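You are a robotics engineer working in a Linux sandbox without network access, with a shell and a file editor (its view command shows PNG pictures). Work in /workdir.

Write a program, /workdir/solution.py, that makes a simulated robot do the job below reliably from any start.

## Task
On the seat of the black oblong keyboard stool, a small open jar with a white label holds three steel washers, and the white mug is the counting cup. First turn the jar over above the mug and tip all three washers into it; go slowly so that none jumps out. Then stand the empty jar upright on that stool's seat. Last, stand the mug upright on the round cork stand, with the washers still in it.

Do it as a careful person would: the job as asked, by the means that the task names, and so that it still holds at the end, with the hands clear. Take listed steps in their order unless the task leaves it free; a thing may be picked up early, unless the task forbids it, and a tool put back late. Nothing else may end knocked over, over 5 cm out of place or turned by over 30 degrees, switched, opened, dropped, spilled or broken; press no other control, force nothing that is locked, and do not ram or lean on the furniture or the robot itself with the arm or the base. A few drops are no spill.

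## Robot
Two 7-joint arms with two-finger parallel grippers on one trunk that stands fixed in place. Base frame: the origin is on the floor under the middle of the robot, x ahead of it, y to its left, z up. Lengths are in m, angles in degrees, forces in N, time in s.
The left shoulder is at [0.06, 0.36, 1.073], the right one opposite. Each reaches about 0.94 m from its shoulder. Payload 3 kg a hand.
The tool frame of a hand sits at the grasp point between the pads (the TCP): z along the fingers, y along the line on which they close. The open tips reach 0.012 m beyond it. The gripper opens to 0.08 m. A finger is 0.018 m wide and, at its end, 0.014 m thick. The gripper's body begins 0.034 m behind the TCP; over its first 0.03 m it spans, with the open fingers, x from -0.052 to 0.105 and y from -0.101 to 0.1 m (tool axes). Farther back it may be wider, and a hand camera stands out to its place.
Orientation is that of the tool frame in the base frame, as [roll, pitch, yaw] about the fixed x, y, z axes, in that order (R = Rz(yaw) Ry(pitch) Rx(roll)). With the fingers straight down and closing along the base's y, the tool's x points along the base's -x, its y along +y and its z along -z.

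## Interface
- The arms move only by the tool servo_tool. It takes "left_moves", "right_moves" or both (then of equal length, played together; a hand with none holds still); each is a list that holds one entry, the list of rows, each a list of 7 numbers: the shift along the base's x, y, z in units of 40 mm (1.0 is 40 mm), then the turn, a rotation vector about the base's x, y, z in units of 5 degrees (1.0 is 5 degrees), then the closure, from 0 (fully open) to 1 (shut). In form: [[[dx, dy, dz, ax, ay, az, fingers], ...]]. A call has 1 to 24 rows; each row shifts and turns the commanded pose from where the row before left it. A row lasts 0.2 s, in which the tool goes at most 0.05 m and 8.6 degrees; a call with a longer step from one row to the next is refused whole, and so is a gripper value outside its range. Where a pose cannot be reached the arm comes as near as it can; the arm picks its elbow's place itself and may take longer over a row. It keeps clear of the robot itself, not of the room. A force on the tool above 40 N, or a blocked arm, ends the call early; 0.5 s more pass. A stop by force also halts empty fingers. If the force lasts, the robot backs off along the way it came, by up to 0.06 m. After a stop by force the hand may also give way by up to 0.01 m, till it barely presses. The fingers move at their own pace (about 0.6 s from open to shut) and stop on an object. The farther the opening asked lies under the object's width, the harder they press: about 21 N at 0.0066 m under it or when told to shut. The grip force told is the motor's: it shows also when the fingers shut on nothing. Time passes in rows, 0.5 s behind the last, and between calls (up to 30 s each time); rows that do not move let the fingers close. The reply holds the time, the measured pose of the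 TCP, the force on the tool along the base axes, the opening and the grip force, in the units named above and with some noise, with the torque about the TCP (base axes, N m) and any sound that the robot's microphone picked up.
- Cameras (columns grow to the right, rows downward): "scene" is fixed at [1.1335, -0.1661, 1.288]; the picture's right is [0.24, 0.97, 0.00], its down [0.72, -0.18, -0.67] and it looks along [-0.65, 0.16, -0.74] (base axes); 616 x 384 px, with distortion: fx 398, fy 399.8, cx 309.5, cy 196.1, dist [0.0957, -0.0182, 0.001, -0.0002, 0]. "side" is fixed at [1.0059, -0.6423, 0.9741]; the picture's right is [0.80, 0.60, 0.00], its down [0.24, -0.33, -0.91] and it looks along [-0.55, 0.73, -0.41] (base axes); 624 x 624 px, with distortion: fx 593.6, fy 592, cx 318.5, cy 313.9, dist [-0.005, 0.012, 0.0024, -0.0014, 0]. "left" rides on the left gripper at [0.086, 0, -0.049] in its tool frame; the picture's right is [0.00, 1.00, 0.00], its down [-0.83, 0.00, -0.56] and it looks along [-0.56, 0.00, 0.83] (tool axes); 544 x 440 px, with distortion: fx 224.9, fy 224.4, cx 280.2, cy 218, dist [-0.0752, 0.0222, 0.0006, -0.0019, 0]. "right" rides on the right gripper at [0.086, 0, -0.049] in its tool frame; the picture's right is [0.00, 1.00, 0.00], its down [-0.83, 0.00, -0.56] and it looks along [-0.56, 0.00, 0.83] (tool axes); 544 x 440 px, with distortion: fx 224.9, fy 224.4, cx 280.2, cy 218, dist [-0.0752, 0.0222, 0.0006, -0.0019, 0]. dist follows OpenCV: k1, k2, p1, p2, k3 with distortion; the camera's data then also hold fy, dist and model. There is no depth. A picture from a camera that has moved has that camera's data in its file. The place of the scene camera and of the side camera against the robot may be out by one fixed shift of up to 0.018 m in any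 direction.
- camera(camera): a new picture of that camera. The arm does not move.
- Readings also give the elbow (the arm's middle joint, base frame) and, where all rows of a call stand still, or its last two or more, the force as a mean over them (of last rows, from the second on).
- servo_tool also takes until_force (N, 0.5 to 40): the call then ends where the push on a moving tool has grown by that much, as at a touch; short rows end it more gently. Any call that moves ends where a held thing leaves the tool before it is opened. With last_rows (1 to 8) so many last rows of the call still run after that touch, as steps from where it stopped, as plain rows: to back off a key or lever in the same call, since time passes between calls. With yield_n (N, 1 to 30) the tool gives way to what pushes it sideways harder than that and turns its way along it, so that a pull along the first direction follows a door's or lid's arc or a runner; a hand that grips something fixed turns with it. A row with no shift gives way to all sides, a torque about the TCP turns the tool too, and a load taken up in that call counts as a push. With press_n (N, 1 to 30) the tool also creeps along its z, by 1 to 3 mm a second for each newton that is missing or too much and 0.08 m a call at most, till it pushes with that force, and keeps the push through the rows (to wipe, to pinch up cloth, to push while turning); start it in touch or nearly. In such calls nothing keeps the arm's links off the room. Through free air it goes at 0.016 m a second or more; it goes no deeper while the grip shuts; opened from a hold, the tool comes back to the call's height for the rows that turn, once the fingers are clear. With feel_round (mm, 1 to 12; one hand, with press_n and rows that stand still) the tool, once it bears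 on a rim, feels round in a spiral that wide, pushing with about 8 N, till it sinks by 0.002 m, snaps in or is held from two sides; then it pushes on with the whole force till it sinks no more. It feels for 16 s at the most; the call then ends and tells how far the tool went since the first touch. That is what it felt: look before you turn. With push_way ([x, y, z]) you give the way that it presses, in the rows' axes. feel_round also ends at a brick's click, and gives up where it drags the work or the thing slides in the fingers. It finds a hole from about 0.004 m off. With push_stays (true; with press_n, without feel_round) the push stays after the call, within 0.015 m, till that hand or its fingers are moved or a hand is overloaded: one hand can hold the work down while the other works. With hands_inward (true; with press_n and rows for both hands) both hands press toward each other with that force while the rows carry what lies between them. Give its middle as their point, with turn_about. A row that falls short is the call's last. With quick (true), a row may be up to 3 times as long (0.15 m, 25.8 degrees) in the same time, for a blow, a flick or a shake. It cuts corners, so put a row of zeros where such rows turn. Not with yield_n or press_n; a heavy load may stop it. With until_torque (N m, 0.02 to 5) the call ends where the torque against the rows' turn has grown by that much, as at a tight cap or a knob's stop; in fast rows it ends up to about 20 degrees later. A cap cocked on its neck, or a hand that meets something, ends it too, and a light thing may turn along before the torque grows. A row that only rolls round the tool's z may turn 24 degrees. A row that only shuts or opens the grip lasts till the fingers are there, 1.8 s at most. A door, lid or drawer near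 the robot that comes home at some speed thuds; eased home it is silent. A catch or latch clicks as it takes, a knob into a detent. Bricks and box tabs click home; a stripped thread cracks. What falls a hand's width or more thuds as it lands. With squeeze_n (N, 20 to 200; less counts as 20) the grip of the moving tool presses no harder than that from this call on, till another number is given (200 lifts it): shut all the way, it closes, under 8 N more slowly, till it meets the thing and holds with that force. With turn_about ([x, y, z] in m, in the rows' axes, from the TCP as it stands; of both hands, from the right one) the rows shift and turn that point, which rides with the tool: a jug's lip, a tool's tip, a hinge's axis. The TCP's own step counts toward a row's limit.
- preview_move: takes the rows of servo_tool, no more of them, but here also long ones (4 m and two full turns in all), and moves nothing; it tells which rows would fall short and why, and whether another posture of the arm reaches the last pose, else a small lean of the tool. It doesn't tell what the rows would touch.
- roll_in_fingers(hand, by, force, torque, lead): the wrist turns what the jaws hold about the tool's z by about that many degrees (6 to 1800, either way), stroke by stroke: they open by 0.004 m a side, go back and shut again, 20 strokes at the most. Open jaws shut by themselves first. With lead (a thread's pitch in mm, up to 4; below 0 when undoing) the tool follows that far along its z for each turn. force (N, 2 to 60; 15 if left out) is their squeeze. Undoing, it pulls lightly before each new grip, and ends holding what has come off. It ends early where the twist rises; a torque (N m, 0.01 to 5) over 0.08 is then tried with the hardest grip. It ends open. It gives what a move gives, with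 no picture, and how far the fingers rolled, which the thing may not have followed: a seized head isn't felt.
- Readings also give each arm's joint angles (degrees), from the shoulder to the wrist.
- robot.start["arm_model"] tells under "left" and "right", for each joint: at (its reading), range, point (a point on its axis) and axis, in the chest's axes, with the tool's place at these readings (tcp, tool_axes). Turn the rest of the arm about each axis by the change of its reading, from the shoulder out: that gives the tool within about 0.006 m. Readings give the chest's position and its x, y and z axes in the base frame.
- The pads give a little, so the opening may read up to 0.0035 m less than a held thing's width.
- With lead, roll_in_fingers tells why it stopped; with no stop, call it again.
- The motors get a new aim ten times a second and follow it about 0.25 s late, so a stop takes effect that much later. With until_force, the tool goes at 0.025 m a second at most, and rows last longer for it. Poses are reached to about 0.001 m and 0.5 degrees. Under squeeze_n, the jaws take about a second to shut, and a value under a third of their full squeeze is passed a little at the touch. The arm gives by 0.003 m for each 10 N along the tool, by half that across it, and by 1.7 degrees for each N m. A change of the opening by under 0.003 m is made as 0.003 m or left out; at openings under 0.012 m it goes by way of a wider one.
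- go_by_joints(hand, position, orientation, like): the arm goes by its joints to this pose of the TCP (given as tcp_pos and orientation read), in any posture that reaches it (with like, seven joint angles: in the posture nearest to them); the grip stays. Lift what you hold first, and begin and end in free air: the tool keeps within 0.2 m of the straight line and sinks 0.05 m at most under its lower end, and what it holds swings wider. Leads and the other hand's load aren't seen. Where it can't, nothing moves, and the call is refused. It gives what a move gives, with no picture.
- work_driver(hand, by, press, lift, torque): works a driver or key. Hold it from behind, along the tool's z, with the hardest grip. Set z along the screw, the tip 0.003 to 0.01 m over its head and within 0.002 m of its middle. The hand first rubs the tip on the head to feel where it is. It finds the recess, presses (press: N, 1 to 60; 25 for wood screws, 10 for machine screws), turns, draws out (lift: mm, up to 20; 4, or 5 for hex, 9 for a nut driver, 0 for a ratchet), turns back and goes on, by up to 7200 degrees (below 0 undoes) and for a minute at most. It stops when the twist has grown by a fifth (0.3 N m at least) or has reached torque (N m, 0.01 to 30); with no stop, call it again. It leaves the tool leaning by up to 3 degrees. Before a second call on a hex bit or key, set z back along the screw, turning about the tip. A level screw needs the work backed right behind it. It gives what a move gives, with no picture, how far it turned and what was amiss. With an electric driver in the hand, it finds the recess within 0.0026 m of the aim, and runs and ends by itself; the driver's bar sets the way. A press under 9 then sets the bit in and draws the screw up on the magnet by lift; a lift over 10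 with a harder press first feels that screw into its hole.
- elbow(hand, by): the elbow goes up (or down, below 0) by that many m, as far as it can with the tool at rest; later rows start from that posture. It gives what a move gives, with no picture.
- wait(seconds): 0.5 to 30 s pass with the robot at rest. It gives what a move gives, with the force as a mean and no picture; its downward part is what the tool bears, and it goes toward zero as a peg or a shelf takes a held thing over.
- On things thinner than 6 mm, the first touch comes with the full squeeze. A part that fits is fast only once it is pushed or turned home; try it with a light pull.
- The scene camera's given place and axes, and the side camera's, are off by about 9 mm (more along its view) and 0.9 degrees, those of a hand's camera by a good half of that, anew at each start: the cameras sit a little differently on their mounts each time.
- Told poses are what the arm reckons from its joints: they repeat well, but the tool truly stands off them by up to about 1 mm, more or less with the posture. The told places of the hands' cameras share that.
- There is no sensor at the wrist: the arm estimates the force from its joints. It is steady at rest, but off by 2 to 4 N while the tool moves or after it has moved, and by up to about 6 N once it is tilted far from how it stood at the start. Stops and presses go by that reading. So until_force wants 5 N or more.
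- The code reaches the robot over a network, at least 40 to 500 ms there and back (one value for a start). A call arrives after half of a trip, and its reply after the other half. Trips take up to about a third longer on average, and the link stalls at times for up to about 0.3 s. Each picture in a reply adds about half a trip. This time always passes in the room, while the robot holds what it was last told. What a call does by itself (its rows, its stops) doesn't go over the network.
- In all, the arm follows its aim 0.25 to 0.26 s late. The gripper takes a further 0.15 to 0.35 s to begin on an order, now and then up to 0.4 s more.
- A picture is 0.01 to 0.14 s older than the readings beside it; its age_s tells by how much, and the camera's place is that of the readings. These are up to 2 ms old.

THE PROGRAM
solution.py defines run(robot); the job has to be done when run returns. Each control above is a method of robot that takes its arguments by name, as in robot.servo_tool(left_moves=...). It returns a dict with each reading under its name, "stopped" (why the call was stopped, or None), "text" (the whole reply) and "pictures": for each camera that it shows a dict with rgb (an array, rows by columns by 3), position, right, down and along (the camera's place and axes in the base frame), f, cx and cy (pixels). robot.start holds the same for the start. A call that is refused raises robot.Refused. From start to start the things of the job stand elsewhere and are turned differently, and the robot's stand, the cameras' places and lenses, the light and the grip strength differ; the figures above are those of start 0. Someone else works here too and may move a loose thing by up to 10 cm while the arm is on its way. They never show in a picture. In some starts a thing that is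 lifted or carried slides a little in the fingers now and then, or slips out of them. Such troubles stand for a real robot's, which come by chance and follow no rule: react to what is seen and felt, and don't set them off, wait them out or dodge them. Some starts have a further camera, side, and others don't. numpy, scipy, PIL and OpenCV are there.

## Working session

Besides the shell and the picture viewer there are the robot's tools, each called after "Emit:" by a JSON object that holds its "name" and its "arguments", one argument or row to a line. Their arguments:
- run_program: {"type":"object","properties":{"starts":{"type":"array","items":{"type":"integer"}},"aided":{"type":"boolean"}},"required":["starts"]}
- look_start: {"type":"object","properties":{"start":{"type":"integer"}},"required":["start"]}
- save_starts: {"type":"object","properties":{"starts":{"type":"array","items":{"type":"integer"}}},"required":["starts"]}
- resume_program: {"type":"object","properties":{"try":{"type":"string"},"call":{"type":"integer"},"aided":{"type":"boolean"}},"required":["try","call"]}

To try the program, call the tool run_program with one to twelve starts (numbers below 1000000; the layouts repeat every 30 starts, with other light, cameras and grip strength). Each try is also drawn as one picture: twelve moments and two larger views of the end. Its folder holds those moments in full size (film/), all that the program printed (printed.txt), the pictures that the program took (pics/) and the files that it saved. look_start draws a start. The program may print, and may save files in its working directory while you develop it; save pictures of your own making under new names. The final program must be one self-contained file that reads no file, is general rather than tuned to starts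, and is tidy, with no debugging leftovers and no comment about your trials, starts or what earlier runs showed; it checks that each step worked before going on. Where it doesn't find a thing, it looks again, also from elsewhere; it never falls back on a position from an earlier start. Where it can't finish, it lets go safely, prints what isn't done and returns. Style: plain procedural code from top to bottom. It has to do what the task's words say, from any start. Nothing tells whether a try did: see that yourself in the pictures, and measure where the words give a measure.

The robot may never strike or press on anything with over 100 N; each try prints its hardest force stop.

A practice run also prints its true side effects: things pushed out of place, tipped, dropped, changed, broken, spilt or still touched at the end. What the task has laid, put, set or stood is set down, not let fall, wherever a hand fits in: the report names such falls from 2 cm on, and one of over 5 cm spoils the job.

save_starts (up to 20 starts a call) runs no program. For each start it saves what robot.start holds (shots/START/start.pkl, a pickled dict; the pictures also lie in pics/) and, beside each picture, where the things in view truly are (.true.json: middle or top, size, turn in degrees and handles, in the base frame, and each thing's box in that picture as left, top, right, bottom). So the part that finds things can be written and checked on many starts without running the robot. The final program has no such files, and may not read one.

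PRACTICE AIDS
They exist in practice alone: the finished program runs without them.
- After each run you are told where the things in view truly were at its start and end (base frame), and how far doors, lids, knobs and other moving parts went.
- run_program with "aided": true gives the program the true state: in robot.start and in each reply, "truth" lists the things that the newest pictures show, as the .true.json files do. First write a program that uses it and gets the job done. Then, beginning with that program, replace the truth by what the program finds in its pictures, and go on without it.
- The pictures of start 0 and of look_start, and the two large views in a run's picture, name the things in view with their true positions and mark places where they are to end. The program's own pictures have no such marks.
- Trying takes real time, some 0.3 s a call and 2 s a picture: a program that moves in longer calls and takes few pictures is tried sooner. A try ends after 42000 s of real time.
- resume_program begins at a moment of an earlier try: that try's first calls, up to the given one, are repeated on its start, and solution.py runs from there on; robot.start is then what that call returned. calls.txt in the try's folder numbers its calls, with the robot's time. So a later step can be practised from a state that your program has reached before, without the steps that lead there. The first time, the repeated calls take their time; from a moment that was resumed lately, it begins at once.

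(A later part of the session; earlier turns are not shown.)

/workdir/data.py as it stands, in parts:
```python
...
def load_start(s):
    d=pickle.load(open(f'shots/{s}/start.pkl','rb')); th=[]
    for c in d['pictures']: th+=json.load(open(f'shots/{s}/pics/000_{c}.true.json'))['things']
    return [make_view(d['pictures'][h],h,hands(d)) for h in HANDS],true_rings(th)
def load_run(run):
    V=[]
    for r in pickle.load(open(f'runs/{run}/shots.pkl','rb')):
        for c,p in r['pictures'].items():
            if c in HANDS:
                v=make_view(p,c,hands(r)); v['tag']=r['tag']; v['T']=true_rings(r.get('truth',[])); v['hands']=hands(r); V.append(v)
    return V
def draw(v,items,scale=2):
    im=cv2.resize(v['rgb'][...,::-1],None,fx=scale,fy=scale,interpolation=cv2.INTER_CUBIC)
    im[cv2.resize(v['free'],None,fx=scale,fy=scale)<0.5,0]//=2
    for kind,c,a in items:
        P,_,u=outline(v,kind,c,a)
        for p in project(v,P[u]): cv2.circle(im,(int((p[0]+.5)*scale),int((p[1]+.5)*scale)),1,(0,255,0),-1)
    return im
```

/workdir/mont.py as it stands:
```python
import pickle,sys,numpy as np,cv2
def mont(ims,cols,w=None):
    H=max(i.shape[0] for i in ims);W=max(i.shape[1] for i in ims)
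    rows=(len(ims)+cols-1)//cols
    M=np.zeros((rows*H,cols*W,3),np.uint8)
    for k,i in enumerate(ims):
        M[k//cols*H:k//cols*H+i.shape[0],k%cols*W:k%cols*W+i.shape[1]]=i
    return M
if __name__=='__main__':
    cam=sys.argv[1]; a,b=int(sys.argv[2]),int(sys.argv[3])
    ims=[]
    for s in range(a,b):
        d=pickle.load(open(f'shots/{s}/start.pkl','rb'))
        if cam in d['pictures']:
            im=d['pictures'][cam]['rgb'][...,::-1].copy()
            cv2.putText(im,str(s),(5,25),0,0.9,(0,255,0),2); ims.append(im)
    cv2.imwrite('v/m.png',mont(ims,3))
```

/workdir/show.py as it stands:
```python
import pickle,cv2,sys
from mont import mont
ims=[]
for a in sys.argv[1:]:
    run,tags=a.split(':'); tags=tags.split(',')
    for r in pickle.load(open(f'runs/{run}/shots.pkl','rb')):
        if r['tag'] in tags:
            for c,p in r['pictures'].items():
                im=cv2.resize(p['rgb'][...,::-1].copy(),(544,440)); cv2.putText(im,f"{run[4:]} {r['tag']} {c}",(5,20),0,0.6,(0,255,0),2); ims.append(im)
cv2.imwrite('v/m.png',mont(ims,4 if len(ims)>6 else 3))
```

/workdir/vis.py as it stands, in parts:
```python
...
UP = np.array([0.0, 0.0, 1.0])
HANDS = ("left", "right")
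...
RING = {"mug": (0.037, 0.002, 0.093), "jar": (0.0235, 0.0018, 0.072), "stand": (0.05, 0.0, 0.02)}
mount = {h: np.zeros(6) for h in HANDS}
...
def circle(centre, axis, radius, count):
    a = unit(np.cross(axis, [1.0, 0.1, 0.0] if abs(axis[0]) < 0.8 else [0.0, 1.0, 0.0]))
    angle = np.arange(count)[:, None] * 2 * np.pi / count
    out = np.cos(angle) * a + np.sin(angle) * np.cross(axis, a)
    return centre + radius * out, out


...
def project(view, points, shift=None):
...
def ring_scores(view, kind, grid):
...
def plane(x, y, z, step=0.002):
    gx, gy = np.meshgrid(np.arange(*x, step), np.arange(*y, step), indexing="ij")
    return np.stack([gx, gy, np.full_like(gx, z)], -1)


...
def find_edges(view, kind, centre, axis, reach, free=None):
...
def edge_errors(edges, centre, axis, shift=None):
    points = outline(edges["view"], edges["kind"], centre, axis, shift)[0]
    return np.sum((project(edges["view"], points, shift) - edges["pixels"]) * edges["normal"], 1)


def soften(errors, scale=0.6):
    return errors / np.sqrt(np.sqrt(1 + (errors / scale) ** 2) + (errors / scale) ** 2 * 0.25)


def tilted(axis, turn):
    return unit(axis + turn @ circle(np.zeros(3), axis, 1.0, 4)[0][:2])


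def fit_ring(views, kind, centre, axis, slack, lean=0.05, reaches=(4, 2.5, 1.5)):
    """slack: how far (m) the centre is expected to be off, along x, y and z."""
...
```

```bash
cd /workdir && cat e3.py && ls runs && ls runs/008_start0 && nproc && free -g
```

```text
LOG=open('log.txt','w')
def log(*a): print(*a,file=LOG,flush=True)
def TR():
    T={}
    for t in S['r']['truth']: T.setdefault(t['name'],t)
    return T
LAST={}
def watch(tag,h=None):
    for n,t in TR().items():
        if n in('small jar','mug','cork record stand'):
            c=np.array(t['centre'])
            if n in LAST and n!=S.get('held') and np.linalg.norm(c-LAST[n][0])>0.004: print(tag,S['r']['time_s'],'MOVED',n,(c-LAST[n][0]).round(3),'yaw',t['yaw']-LAST[n][1],'tilt',t['tilt'])
            LAST[n]=(c,t['yaw'],t['tilt'])
            if n==S.get('held'):
                p,R=pose(h); rel=(R.T@(c-p)*1000).round(); log(tag,n,'in hand',rel,t['tilt'],S['r'][h+'_width'])
                if 'rel' in S and np.abs(rel-S['rel']).max()>2: print(tag,'SLID',n,rel-S['rel'],'tilt',t['tilt'])
                S['rel']=rel
def mugc():
    c,yaw,_=LAST['mug']; d=np.array([np.cos(np.radians(yaw)),np.sin(np.radians(yaw)),0]); return c-0.019*d+[0,0,0.0475]
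def run(robot):
    try: job(robot)
    finally: dump()
def job(robot):
    keep(robot.start); A={h:Arm(robot.start,h) for h in('left','right')}
    SH.append(dict(robot.start,tag='start')); watch('start')
    CAM=np.array([0.086,0,-0.049]); h='right'; Z=np.array([0,0,1.])
    seedR=np.radians([6,70,7,76,121,30,9]); seedL=np.radians([20,50,0,90,0,0,-165])
    def pic(c,tag): shot(robot,c,tag); watch(tag,S.get('hh'))
    rim=mugc()
    R=side_R(-25,65); jmove(robot,A,'left',rim+[0.0,0.10,0.26]-R@CAM,R,seedL); pic('left','L1')
    R=side_R(-35,55); move(robot,'left',rim+[0.0,-0.04,0.18]-R@CAM,R,0); pic('left','L2')
    R=side_R(-20,65); move(robot,'left',rim+[0.02,0.22,0.20]-R@CAM,R,0); pic('left','L3')
    jar=LAST['small jar'][0]
    R=side_R(40,45); jmove(robot,A,h,jar+[0,0.0,0.31]-R@CAM,R,seedR); pic(h,'R1')
    for attempt in range(3):
        S['held']=None; S.pop('rel',None)
        jar=LAST['small jar'][0]
        az=50; th=16; R=side_R(az,th); f=np.r_[R[:2,2]/np.linalg.norm(R[:2,2]),0]; g=jar+[0,0,0.003]-f*0.004
        move(robot,h,g-f*0.07+[0,0,0.1],R,0); pic(h,'R2')
        move(robot,h,g-f*0.06+[0,0,0.02],R,0,v=0.025); pic(h,'R3')
        if np.linalg.norm(LAST['small jar'][0]-jar)>0.004: move(robot,h,g-f*0.07+[0,0,0.12],R,0); continue
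        move(robot,h,g,R,0,v=0.012); pic(h,'R4')
        if np.linalg.norm(LAST['small jar'][0]-jar)>0.004: move(robot,h,g-f*0.07+[0,0,0.12],R,0); continue
        grip(robot,h,1); S['held']='small jar'; S['hh']=h
        r=path(robot,h,[(g-f*0.004+[0,0,0.008],R),(g+[0,-0.03,0.012],R),(g+[0,-0.03,0.11],R)],1,v=0.008)
        if r['stopped']:
            print('lost jar at',np.round(pose(h)[0]-g,3),r['time_s'],r['right_width']); S['held']=None
            move(robot,h,pose(h)[0]+[0,0,0.03],R,0); pic(h,'lost'); pic('left','lost')
            if LAST['small jar'][2]>20: print('toppled'); return
            continue
        pic(h,'R5'); break
    pic('left','L4'); rim=mugc()
    t=np.radians(th+2.5); a_t=np.array([np.cos(t),0,-np.sin(t)]); foot=np.array([0,0,0.004])-0.046*a_t
    AZ=18; f=np.array([np.cos(np.radians(AZ)),np.sin(np.radians(AZ)),0]); P=[]
    for roll,pp,hh,back in [(0,16,.11,0),(30,16,.085,0),(60,16,.065,0),(90,16,.045,0),(100,16,.036,0),(110,15,.024,.003),(120,13,.016,.007),(130,11,.016,.01),(140,10,.014,.012),(150,10,.01,.012),(165,6,.008,.012)]:
        R=side_R(AZ,pp,-roll); a=R@a_t
        gd=np.array([0,0,-1.])+a*a[2]; gd/=np.linalg.norm(gd)
        lip=R@(foot+0.086*a_t)+gd*0.0205*min(1,roll/60)
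        ah=np.r_[a[:2]/np.linalg.norm(a[:2]),0]*min(1,roll/60)
        P.append((rim+[0,0,hh]-ah*0.008-f*back-lip,R))
    for seg,w,tag in ((P[:1],4,'P0'),(P[1:4],4,'P90'),(P[4:],1.5,'P165'),(P[3::-1] and P[::-1],5,'Pback')):
        r=path(robot,h,seg,1,v=0.012,w=w)
        if r['stopped']: print('stop in',tag); pic('left','lost'); return
        pic(h,tag)
        if tag in('P90',): pic('left',tag)
        if np.linalg.norm(mugc()-rim)>0.005: return
    R=side_R(az,th); f=np.r_[R[:2,2]/np.linalg.norm(R[:2,2]),0]; g=g+[0,-0.025,0]
    r=path(robot,h,[(g+[0,0,0.11],R),(g+[0,0,0.012],R)],1,v=0.012,w=4); pic(h,'R6')
    if r['stopped']: return
    r=move(robot,h,g-[0,0,0.012],R,1,v=0.002,until_force=6); log('jar down',pose(h)[0]-g,r['stopped'])
    S['held']=None; LAST.pop('small jar'); grip(robot,h,0); p=CMD[h][0]
    path(robot,h,[(p-f*0.06+[0,0,0.02],R),(p-f*0.06+[0,0,0.13],R)],0,v=0.02); pic(h,'R7')
    R=side_R(40,45); move(robot,h,mugc()+[0,-0.14,0.22]-R@CAM,R,0); pic(h,'R8')
    h='left'; S['hh']=h; S.pop('rel',None)
    for attempt in range(3):
        S['held']=None; S.pop('rel',None)
        rim=mugc(); R=side_R(-30,60); move(robot,h,rim+[0,0,0.17]-R@CAM,R,0); pic(h,'M0')
        rim=mugc(); R=side_R(-30,68); g=rim-R[:,1]*0.037-[0,0,0.012]
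        move(robot,h,g+[0,0,0.05],R,0.55); pic(h,'M1')
        if np.linalg.norm(mugc()-rim)>0.004: continue
        move(robot,h,g,R,0.55,v=0.01); grip(robot,h,1); log('mug w',S['r']['left_width'],S['r']['left_gripper_force']); S['held']='mug'; pic(h,'M2')
        r=move(robot,h,g+[0,0,0.03],R,1,v=0.008)
        if not r['stopped']:
            pic(h,'M3'); st=LAST['cork record stand'][0]; g2=st+[0,0,0.010+0.095-0.012]-R[:,1]*0.037
            r=move(robot,h,np.r_[g2[:2],g[2]+0.03],R,1,v=0.012)
        if r['stopped']:
            print('lost mug at',np.round(pose(h)[0]-g,3),r['time_s'],r['left_width']); S['held']=None
            move(robot,h,pose(h)[0]+[0,0,0.06],R,0.55); pic(h,'lost')
            if LAST['mug'][2]>20: print('toppled'); return
            continue
        pic(h,'M4'); pic('right','M4'); break
    st=LAST['cork record stand'][0]; g3=st+[0,0,0.010+0.095-0.012]-R[:,1]*0.037
    if np.linalg.norm(g3-g2)>0.004: move(robot,h,np.r_[g3[:2],g[2]+0.03],R,1,v=0.012)
    r=move(robot,h,g3-[0,0,0.012],R,1,v=0.002,until_force=6); log('mug down',pose(h)[0]-g3,r['stopped']); pic(h,'M5')
    S['held']=None; LAST.pop('mug'); grip(robot,h,0.55); move(robot,h,CMD[h][0]+[0,0,0.06],R,0.55,v=0.015)
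    R=side_R(-20,68); move(robot,h,st+[0,0,0.27]-R@CAM,R,0); pic(h,'M6'); pic('right','M6')
    log(LAST); print('end tilts',{k:v[2] for k,v in LAST.items()})
002_start11
004_start5
005_start5
006_start5
007_start0
007_start1
007_start2
007_start3
007_start4
007_start6
008_start0
008_start3
008_start5
008_start7
008_start8
008_start9
calls.txt
film
film.png
log.txt
pics
printed.txt
shots.pkl
solution.py
text.txt
2
               total        used        free      shared  buff/cache   available
Mem:               3           0           3           0           0           3
Swap:              0           0           0
```

```bash
cd /workdir && python3 show.py 008_start0:L1,L2,L3,R1,R2,R3,R4,R5,P0,P90,P165
```

```text
(no output)
```

View /workdir/v/m.png

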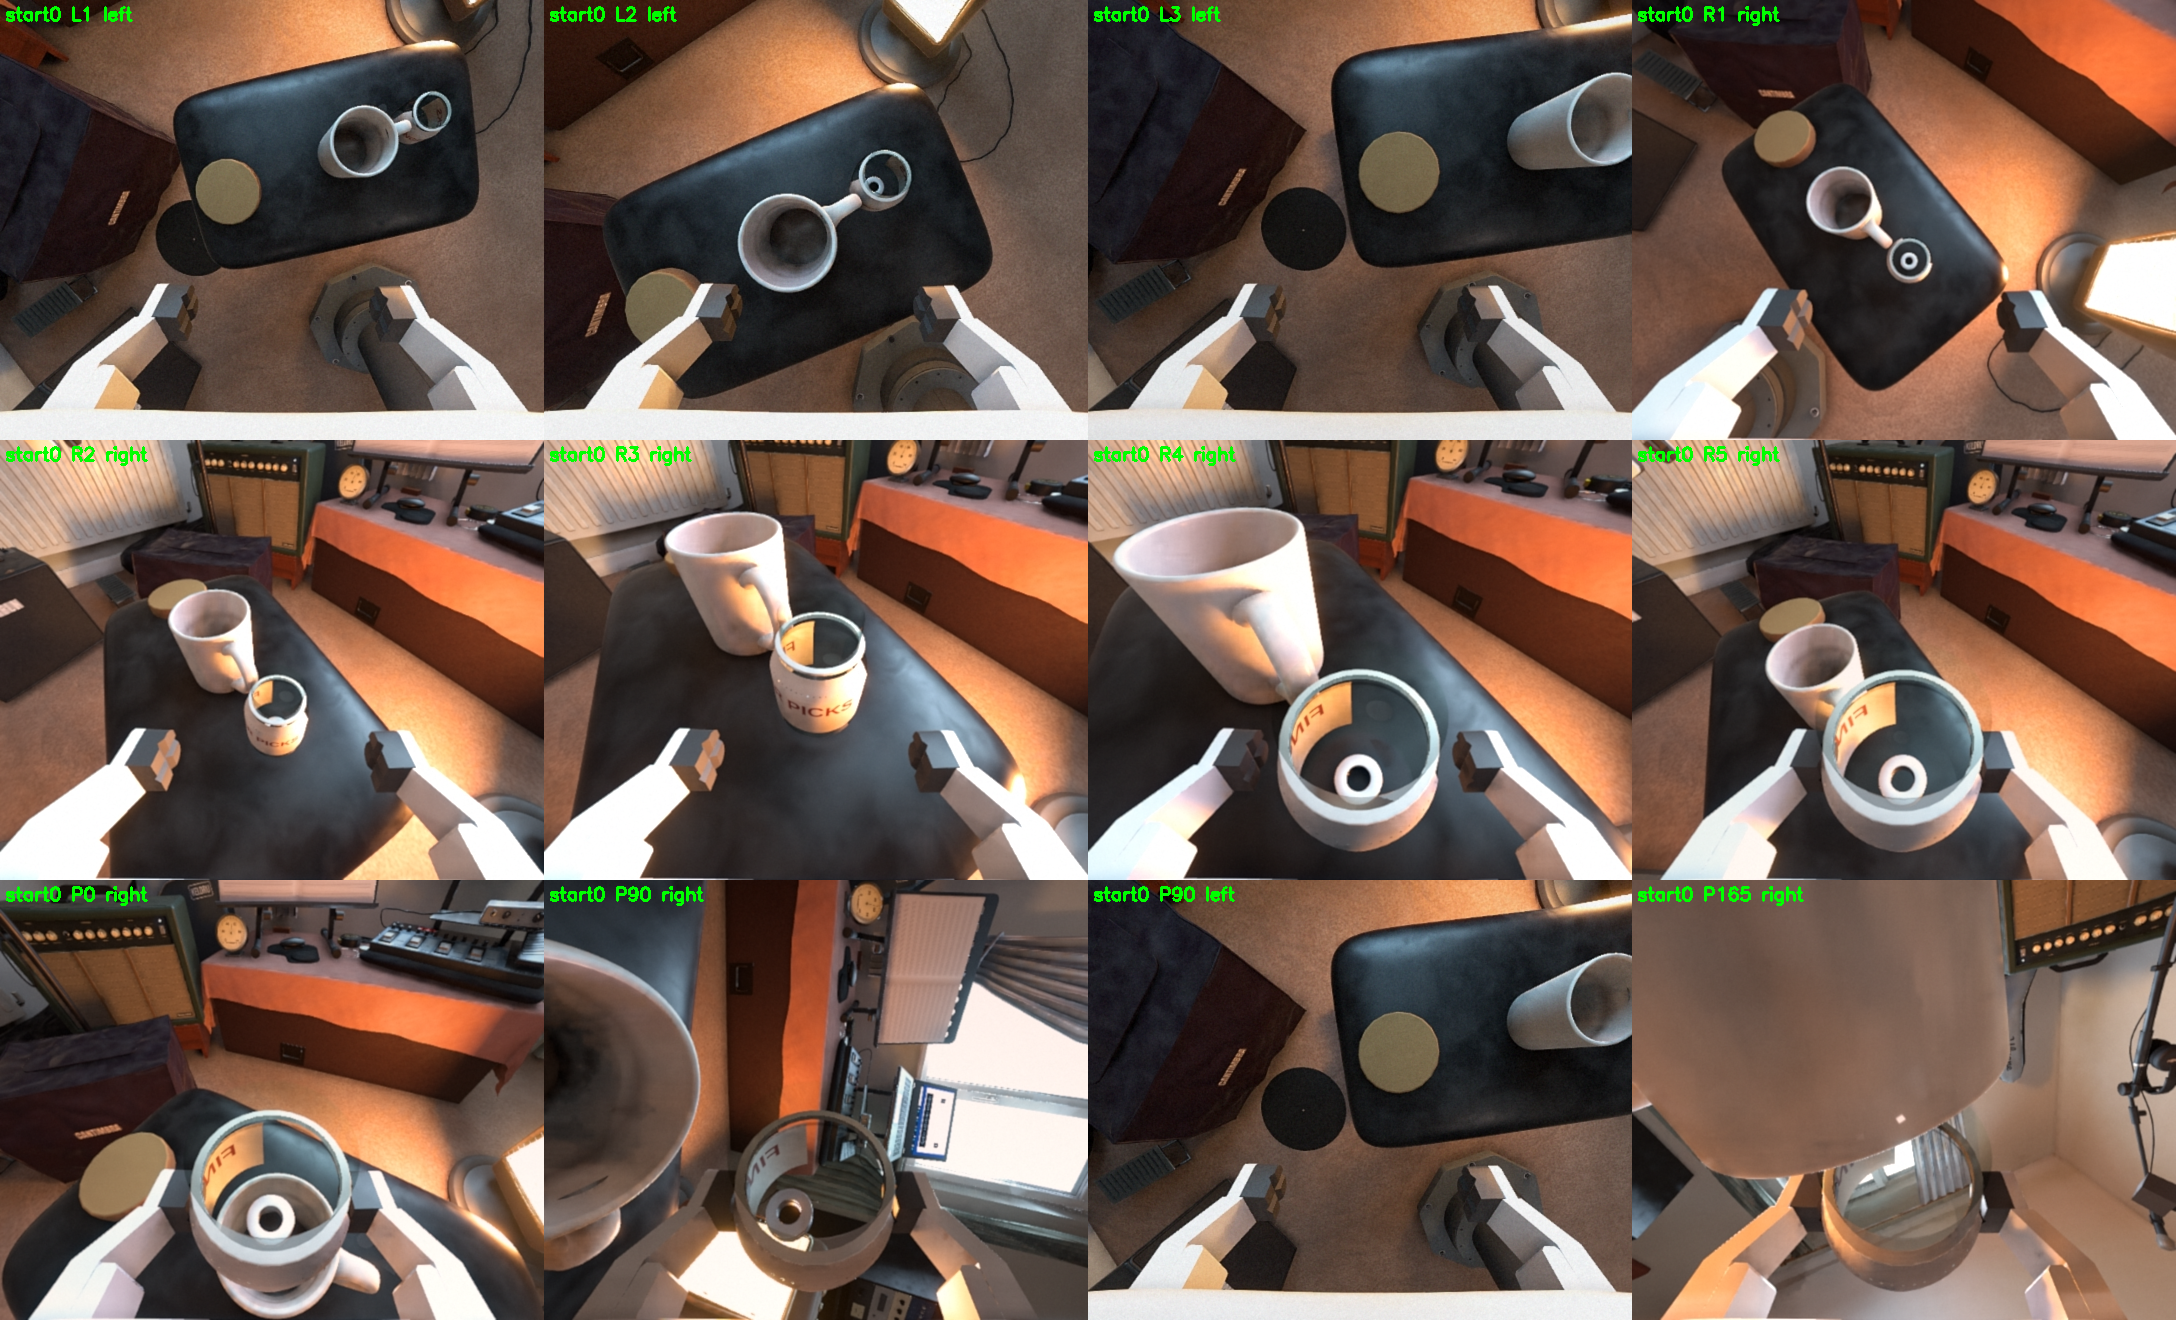

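```bash
cd /workdir && cat > t2.py <<'EOF'
from data import *
import os,time
np.set_printoptions(precision=1,suppress=True,linewidth=200)
def spread(score, cells):
    return cv2.dilate(score, cv2.getStructuringElement(cv2.MORPH_ELLIPSE, (2*cells+1, 2*cells+1)))
def coarse(views):
    best=None
    for seat in np.arange(0.38,0.58,0.012):
        found={};total=0
        for kind in RING:
            grid=plane((0.35,0.95),(-0.5,0.5),seat+RING[kind][2])
            score=sum(cv2.GaussianBlur(spread(ring_scores(v,kind,grid),5),(0,0),1.5) for v in views)
            found[kind]=(grid.reshape(-1,3)[score.argmax()],score.max()); total+=score.max()
        if best is None or total>best[0]: best=(total,seat,found)
    return best
t0=time.time()
for s in sorted(map(int,os.listdir('shots'))):
    V,T=load_start(s)
    tot,seat,f=coarse(V)
    print(s,'%.3f'%seat,*[f'{k} {(f[k][0]-T[k])*1000} {f[k][1]:.2f}' for k in T])
print(time.time()-t0)
EOF
python3 t2.py
```

```text
0 0.464 jar [-4.  2. -2.] 1.02 mug [-0.7  0.  -2.5] 1.12 stand [-4.  1.  0.] 1.37
1 0.476 jar [-6.  2. 10.] 0.94 mug [-4.7  0.   9.5] 1.14 stand [-8. -2. 12.] 1.40
2 0.464 jar [ 4.  6. -2.] 0.99 mug [ 5.3  0.  -2.5] 1.30 stand [3. 1. 0.] 1.51
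3 0.464 jar [ 6. -4. -2.] 1.20 mug [ 7.3 -4.  -2.5] 1.04 stand [ 2. -2.  0.] 1.43
4 0.464 jar [-4.  2. -2.] 0.99 mug [-2.7 -4.  -2.5] 1.28 stand [-5. -6.  0.] 1.46
5 0.464 jar [ 4.  8. -2.] 1.04 mug [ 5.3  2.  -2.5] 1.34 stand [1. 3. 0.] 1.50
6 0.476 jar [-4.  2. 10.] 0.99 mug [-2.7 -4.   9.5] 1.36 stand [-7. -6. 13.] 1.52
7 0.464 jar [-2. -4. -2.] 0.96 mug [ 1.3 -6.  -2.5] 1.18 stand [-6. -6.  0.] 1.43
8 0.464 jar [  8. -12.  -2.] 1.12 mug [  7.3 -14.   -2.5] 1.00 stand [  5. -14.   0.] 1.46
9 0.464 jar [ 0.  4. -2.] 1.13 mug [ 1.3  2.  -2.5] 1.07 stand [-5.  5.  0.] 1.40
10 0.464 jar [ -8. -12.  -2.] 1.27 mug [ -6.7 -14.   -2.5] 1.24 stand [ -9. -15.   0.] 1.52
11 0.464 jar [-2.  4. -2.] 0.97 mug [ 3.3  0.  -2.5] 1.06
12 0.464 jar [ 0. -6. -2.] 1.08 mug [  1.3 -10.   -2.5] 1.27 stand [-1. -9.  0.] 1.44
13 0.452 jar [  6.   6. -14.] 1.29 mug [  7.3   4.  -14.5] 1.01 stand [  5.   9. -12.] 1.46
14 0.476 jar [-2. -2. 10.] 1.02 mug [-0.7 -4.   9.5] 1.28 stand [-4. -8. 12.] 1.45
15 0.476 jar [-6.  8. 10.] 0.85 mug [-4.7  2.   9.5] 1.19 stand [-8.  0. 12.] 1.41
16 0.476 jar [-12.   4.  10.] 0.85 mug [-8.7  0.   9.5] 1.23 stand [-11.  -2.  12.] 1.39
17 0.452 jar [  4.  -4. -14.] 1.25 mug [  5.3  -6.  -14.5] 1.12 stand [  0.  -4. -12.] 1.45
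18 0.464 jar [ 2.  0. -2.] 1.02 mug [ 5.3 -4.  -2.5] 1.23 stand [ 3. -5.  0.] 1.40
19 0.476 jar [-10.   6.  10.] 0.85 mug [-8.7  0.   9.5] 1.27 stand [-11.  -4.  12.] 1.55
20 0.476 jar [-10.  -2.  10.] 0.99 mug [-8.7 -8.   9.5] 1.33 stand [-12.  -9.  12.] 1.50
21 0.476 jar [ 2.  2. 10.] 0.99 mug [ 3.3 -2.   9.5] 1.21 stand [-2. -4. 12.] 1.42
22 0.464 jar [ 0.  6. -2.] 1.05 mug [ 1.3  0.  -2.5] 1.25 stand [-3.  2.  0.] 1.42
23 0.464 jar [ 2. -2. -2.] 1.08 mug [ 5.3 -4.  -2.5] 1.13 stand [ 0. -2.  0.] 1.41
24 0.464 jar [-2.  4. -2.] 1.06 mug [-0.7  0.  -2.5] 1.18 stand [-5. -1.  0.] 1.40
25 0.464 jar [ 2.  0. -2.] 0.99 mug [ 3.3 -4.  -2.5] 1.21 stand [ 1. -6.  0.] 1.44
26 0.476 jar [-8. -4. 10.] 0.88 mug [-6.7 -8.   9.5] 1.22 stand [-12.  -8.  12.] 1.40
27 0.476 jar [-2. -6. 10.] 1.02 mug [ -0.7 -10.    9.5] 1.28 stand [ -4. -14.  12.] 1.44
28 0.476 jar [-8.  2. 10.] 1.01 mug [-4.7  0.   9.5] 1.16 stand [-9. -1. 12.] 1.41
29 0.464 jar [-2. -4. -2.] 1.13 mug [-2.7 -6.  -2.5] 1.18 stand [-6. -4.  0.] 1.41
30 0.464 jar [-2. -2. -2.] 1.16 mug [-0.7 -6.  -2.5] 1.22 stand [-5. -5.  0.] 1.47
31 0.476 jar [-4.  6. 10.] 1.11 mug [-2.7  2.   9.5] 1.24 stand [-7.  0. 12.] 1.48
32 0.452 jar [ 10.   0. -14.] 1.20 mug [ 11.3  -2.  -14.5] 1.01 stand [  8.   2. -12.] 1.45
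33 0.464 jar [-4.  0. -2.] 0.99 mug [-0.7 -2.  -2.5] 1.03 stand [-9. -4.  0.] 1.39
35 0.452 jar [ -2.  -2. -14.] 1.14 mug [  1.3  -4.  -14.5] 0.96 stand [  0.   0. -12.] 1.42
41 0.464 jar [ 2. -2. -2.] 1.01 mug [ 5.3 -4.  -2.5] 1.13 stand [-1. -2.  0.] 1.42
71 0.464 jar [ 4. -6. -2.] 1.15 mug [ 5.3 -8.  -2.5] 1.14 stand [ 1. -8.  0.] 1.51
101 0.476 jar [-6.  4. 10.] 0.90 mug [-4.7  0.   9.5] 1.33 stand [-9. -3. 12.] 1.42
131 0.476 jar [-6.  4. 10.] 0.92 mug [-2.7  0.   9.5] 1.29 stand [-6. -2. 13.] 1.53
105.96730327606201
```

```bash
cd /workdir && cat >> vis.py <<'EOF'


def peaks(score, grid, count):
    score, found = score.copy(), []
    for _ in range(count):
        at = np.unravel_index(score.argmax(), score.shape)
        found.append((grid[at], score[at]))
        score[np.linalg.norm(grid - grid[at], axis=-1) < 0.015] = -1
    return found


def around(centre, reach):
    return plane((centre[0] - reach, centre[0] + reach), (centre[1] - reach, centre[1] + reach), centre[2])


def calibrate(views, rough):
    """Fits the mounts of both hand cameras and the circles' places to all views together."""
    sightings = []
    for view in views:
        for kind, centre in rough.items():
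            grid = around(centre, RING[kind][0] + 0.04)
            near = np.linalg.norm(grid - centre, axis=-1) < 0.03
            guess, score = peaks(ring_scores(view, kind, grid) * near, grid, 1)[0]
            if score > 0.25:
                at, axis, share, count = fit_ring([view], kind, guess, UP, [0.01] * 3)
                if share > 0.55 and count > 35:
                    sightings.append(find_edges(view, kind, at, axis, 1.5))
    kinds = list(rough)
    sigma = np.r_[np.tile([0.005] * 3 + [0.009] * 3, 2), np.tile([0.03] * 3 + [0.05] * 2, len(kinds))]

    def unpack(x):
        shifts = dict(zip(HANDS, x[:12].reshape(2, 6)))
        return shifts, {k: (rough[k] + y[:3], tilted(UP, y[3:])) for k, y in zip(kinds, x[12:].reshape(-1, 5))}

    def cost(x, scale):
        shifts, rings = unpack(x)
        return np.concatenate([x / sigma] + [
            soften(edge_errors(e, *rings[e["kind"]], shifts[e["view"]["hand"]]), scale) * e["weight"]
            for e in sightings])

    x = np.zeros(len(sigma))
    for scale in (5.0, 0.6):
        x = least_squares(cost, x, x_scale=sigma, max_nfev=10, args=(scale,)).x
    shifts, rings = unpack(x)
    mount.update(shifts)
    return rings, sightings
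EOF
cat > t3.py <<'EOF'
from data import *
import time
np.set_printoptions(precision=1,suppress=True,linewidth=200)
rng=np.random.default_rng(0)
for s in (0,3,5,7,8,9):
    for h in HANDS: mount[h]=np.zeros(6)
    V=load_run(f'008_start{s}'); T={}
    for v in V[:6]: T={**v['T'],**T}
    use=[v for v in V[:6]]
    t0=time.time(); off=rng.normal(0,0.005,3)
    rings,S=calibrate(use,{k:T[k]+off for k in T})
    print(s,[v['tag'] for v in use],len(S),'%.1fs'%(time.time()-t0),*[np.r_[mount[h][:3]*1000,np.degrees(mount[h][3:])] for h in HANDS])
    print('   ',*[f'{k} {(rings[k][0]-T[k])*1000} {np.degrees(rings[k][1][:2])}' for k in T])
    print('   ',*['%s%s %.2f'%(e['view']['tag'],e['kind'][0],np.median(np.abs(edge_errors(e,*rings[e['kind']])[e['weight']>0]))) for e in S])
EOF
python3 t3.py
```

```text
0 ['start', 'start', 'L1', 'L2', 'L3', 'R1'] 16 2.5s [-2.1  3.1 -1.8 -0.1  0.3 -0.7] [ 5.8  1.6  4.8  0.  -0.3 -0.2]
    jar [ 2.4  0.4 -2.9] [ 4.7 -2.9] mug [ 0.5 -1.4  5.8] [-1.  -0.2] stand [1.1 1.4 1.6] [0.7 3. ]
    startj 0.63 startm 0.31 starts 0.27 startj 0.27 startm 0.28 starts 0.29 L1j 0.30 L1m 0.43 L1s 0.32 L2j 0.27 L2m 0.92 L3m 2.01 L3s 0.26 R1j 0.50 R1m 0.83 R1s 0.22
3 ['start', 'start', 'L1', 'L2', 'L3', 'R1'] 16 2.7s [-0.3 -2.5  2.3  0.1 -0.5  0.6] [ 3.6 -1.1 10.6  0.   0.3  0.5]
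    jar [ 2.2 -0.3 -2.6] [ 5.3 -3.3] mug [ 1.  -2.4  6.3] [ 0.4 -0.2] stand [ 0.7 -0.7  2.4] [0.1 4.7]
    startj 0.59 startm 0.35 starts 0.22 startj 0.58 startm 0.36 starts 0.28 L1j 0.54 L1m 0.36 L1s 0.34 L2j 0.48 L2m 0.59 L3m 2.44 L3s 0.21 R1j 0.41 R1m 0.82 R1s 0.26
5 ['start', 'start', 'L1', 'L2', 'L3', 'R1'] 16 2.6s [-2.2  6.2 -1.5  0.5 -0.3  0.3] [-1.7 -1.9 -1.6  0.2 -0.7 -0.1]
    jar [ 3.3 -1.2 -6.7] [ 4. -3.] mug [ 2.6 -3.1 -0.3] [0.5 1.1] stand [ 2.7 -1.2 -5.6] [0.3 4.4]
    startj 0.65 startm 0.41 starts 0.19 startj 0.27 startm 0.27 starts 0.28 L1j 0.34 L1m 0.54 L1s 0.31 L2j 0.41 L2m 0.57 L3m 1.39 L3s 0.31 R1j 0.90 R1m 0.38 R1s 0.22
7 ['start', 'start', 'L1', 'L2', 'L3', 'R1'] 16 2.6s [-0.7 -2.3  2.8 -0.5 -0.3 -0.2] [ 4.7  0.7  1.4  0.   0.6 -0.3]
    jar [ 1.5 -0.4 -5.5] [ 4.6 -2.5] mug [-0.4 -1.2  3.6] [-0.4  0.9] stand [-1.3  1.  -0.6] [0.7 3.4]
    startj 0.59 startm 0.37 starts 0.21 startj 0.30 startm 0.41 starts 0.26 L1j 0.42 L1m 0.44 L1s 0.32 L2j 0.36 L2m 1.12 L3m 1.42 L3s 0.19 R1j 0.34 R1m 1.24 R1s 0.25
8 ['start', 'start', 'L1', 'L2', 'L3', 'R1'] 14 2.4s [ 1.8 -2.1  1.3  0.8  0.3  0.3] [ 4.2  1.4 -9.4  0.   0.3  0.4]
    jar [ 0.8 -2.   1.8] [ 5.1 -3.5] mug [-0.8 -4.7  9.8] [-0.6 -0.7] stand [ 0.  -1.9  4.3] [0.2 4.5]
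    startj 0.71 startm 0.24 starts 0.21 startj 0.34 starts 0.33 L1j 0.36 L1m 0.52 L1s 0.27 L2j 0.51 L2m 0.47 L3s 0.15 R1j 0.59 R1m 0.40 R1s 0.27
9 ['start', 'start', 'L1', 'L2', 'L3', 'R1'] 16 2.6s [ 0.  -3.2  0.6 -0.1 -0.5  0.2] [ 0.4  2.1  2.6 -0.2 -0.8  0.1]
    jar [ 2.6 -0.7 -5.8] [ 4.8 -2.3] mug [ 0.3 -2.   3.4] [-1.8 -0.6] stand [ 1.4  1.3 -1.8] [0.8 4. ]
    startj 0.45 startm 0.42 starts 0.27 startj 0.26 startm 0.35 starts 0.32 L1j 0.31 L1m 0.48 L1s 0.30 L2j 0.26 L2m 0.94 L3m 2.61 L3s 0.25 R1j 0.23 R1m 0.64 R1s 0.30
```

```bash
cd /workdir && cat > t4.py <<'EOF'
from data import *
from mont import mont
V=load_run('008_start0'); T={}
for v in V[:6]: T={**v['T'],**T}
rings,S=calibrate(V[:6],T)
ims=[]
for tag,k in (('L2','mug'),('L3','mug'),('M0','mug'),('M1','mug'),('R3','jar'),('R4','jar'),('L2','jar'),('R1','jar'),('L3','stand')):
    v=[v for v in V if v['tag']==tag][0]
    c,a,sh,n=fit_ring([v],k,*rings[k],[0.01]*3,reaches=(8,4,2.5,1.5))
    print(tag,k,(c-T[k]).round(4),sh,n)
    im=draw(v,[(k,c,a)],4); p=project(v,circle(c,a,RING[k][0]*1.3,36)[0])*4
    m=p.mean(0); r=(p.max(0)-p.min(0)).max()/2
    M=np.array([[300/r,0,300-m[0]*300/r],[0,300/r,300-m[1]*300/r]]); ims.append(cv2.warpAffine(im,M,(600,600)))
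cv2.imwrite('v/m.png',mont(ims,3))
EOF
python3 t4.py
```

```text
L2 mug [ 0.0009 -0.0026  0.0088] 0.9861111111111112 71
L3 mug [0.0013 0.005  0.0091] 1.0 45
M0 mug [ 0.0007 -0.0018  0.0075] 0.9861111111111112 71
M1 mug [ 0.0026 -0.0013  0.006 ] 0.9666666666666667 58
R3 jar [ 0.0039  0.0009 -0.0041] 0.7986111111111112 115
R4 jar [ 0.0033 -0.0002 -0.0043] 0.7226277372262774 99
L2 jar [ 0.0025 -0.0004 -0.006 ] 0.9444444444444444 136
R1 jar [ 0.0023  0.0006 -0.0089] 0.8263888888888888 119
L3 stand [0.0008 0.0015 0.0008] 1.0 72
```

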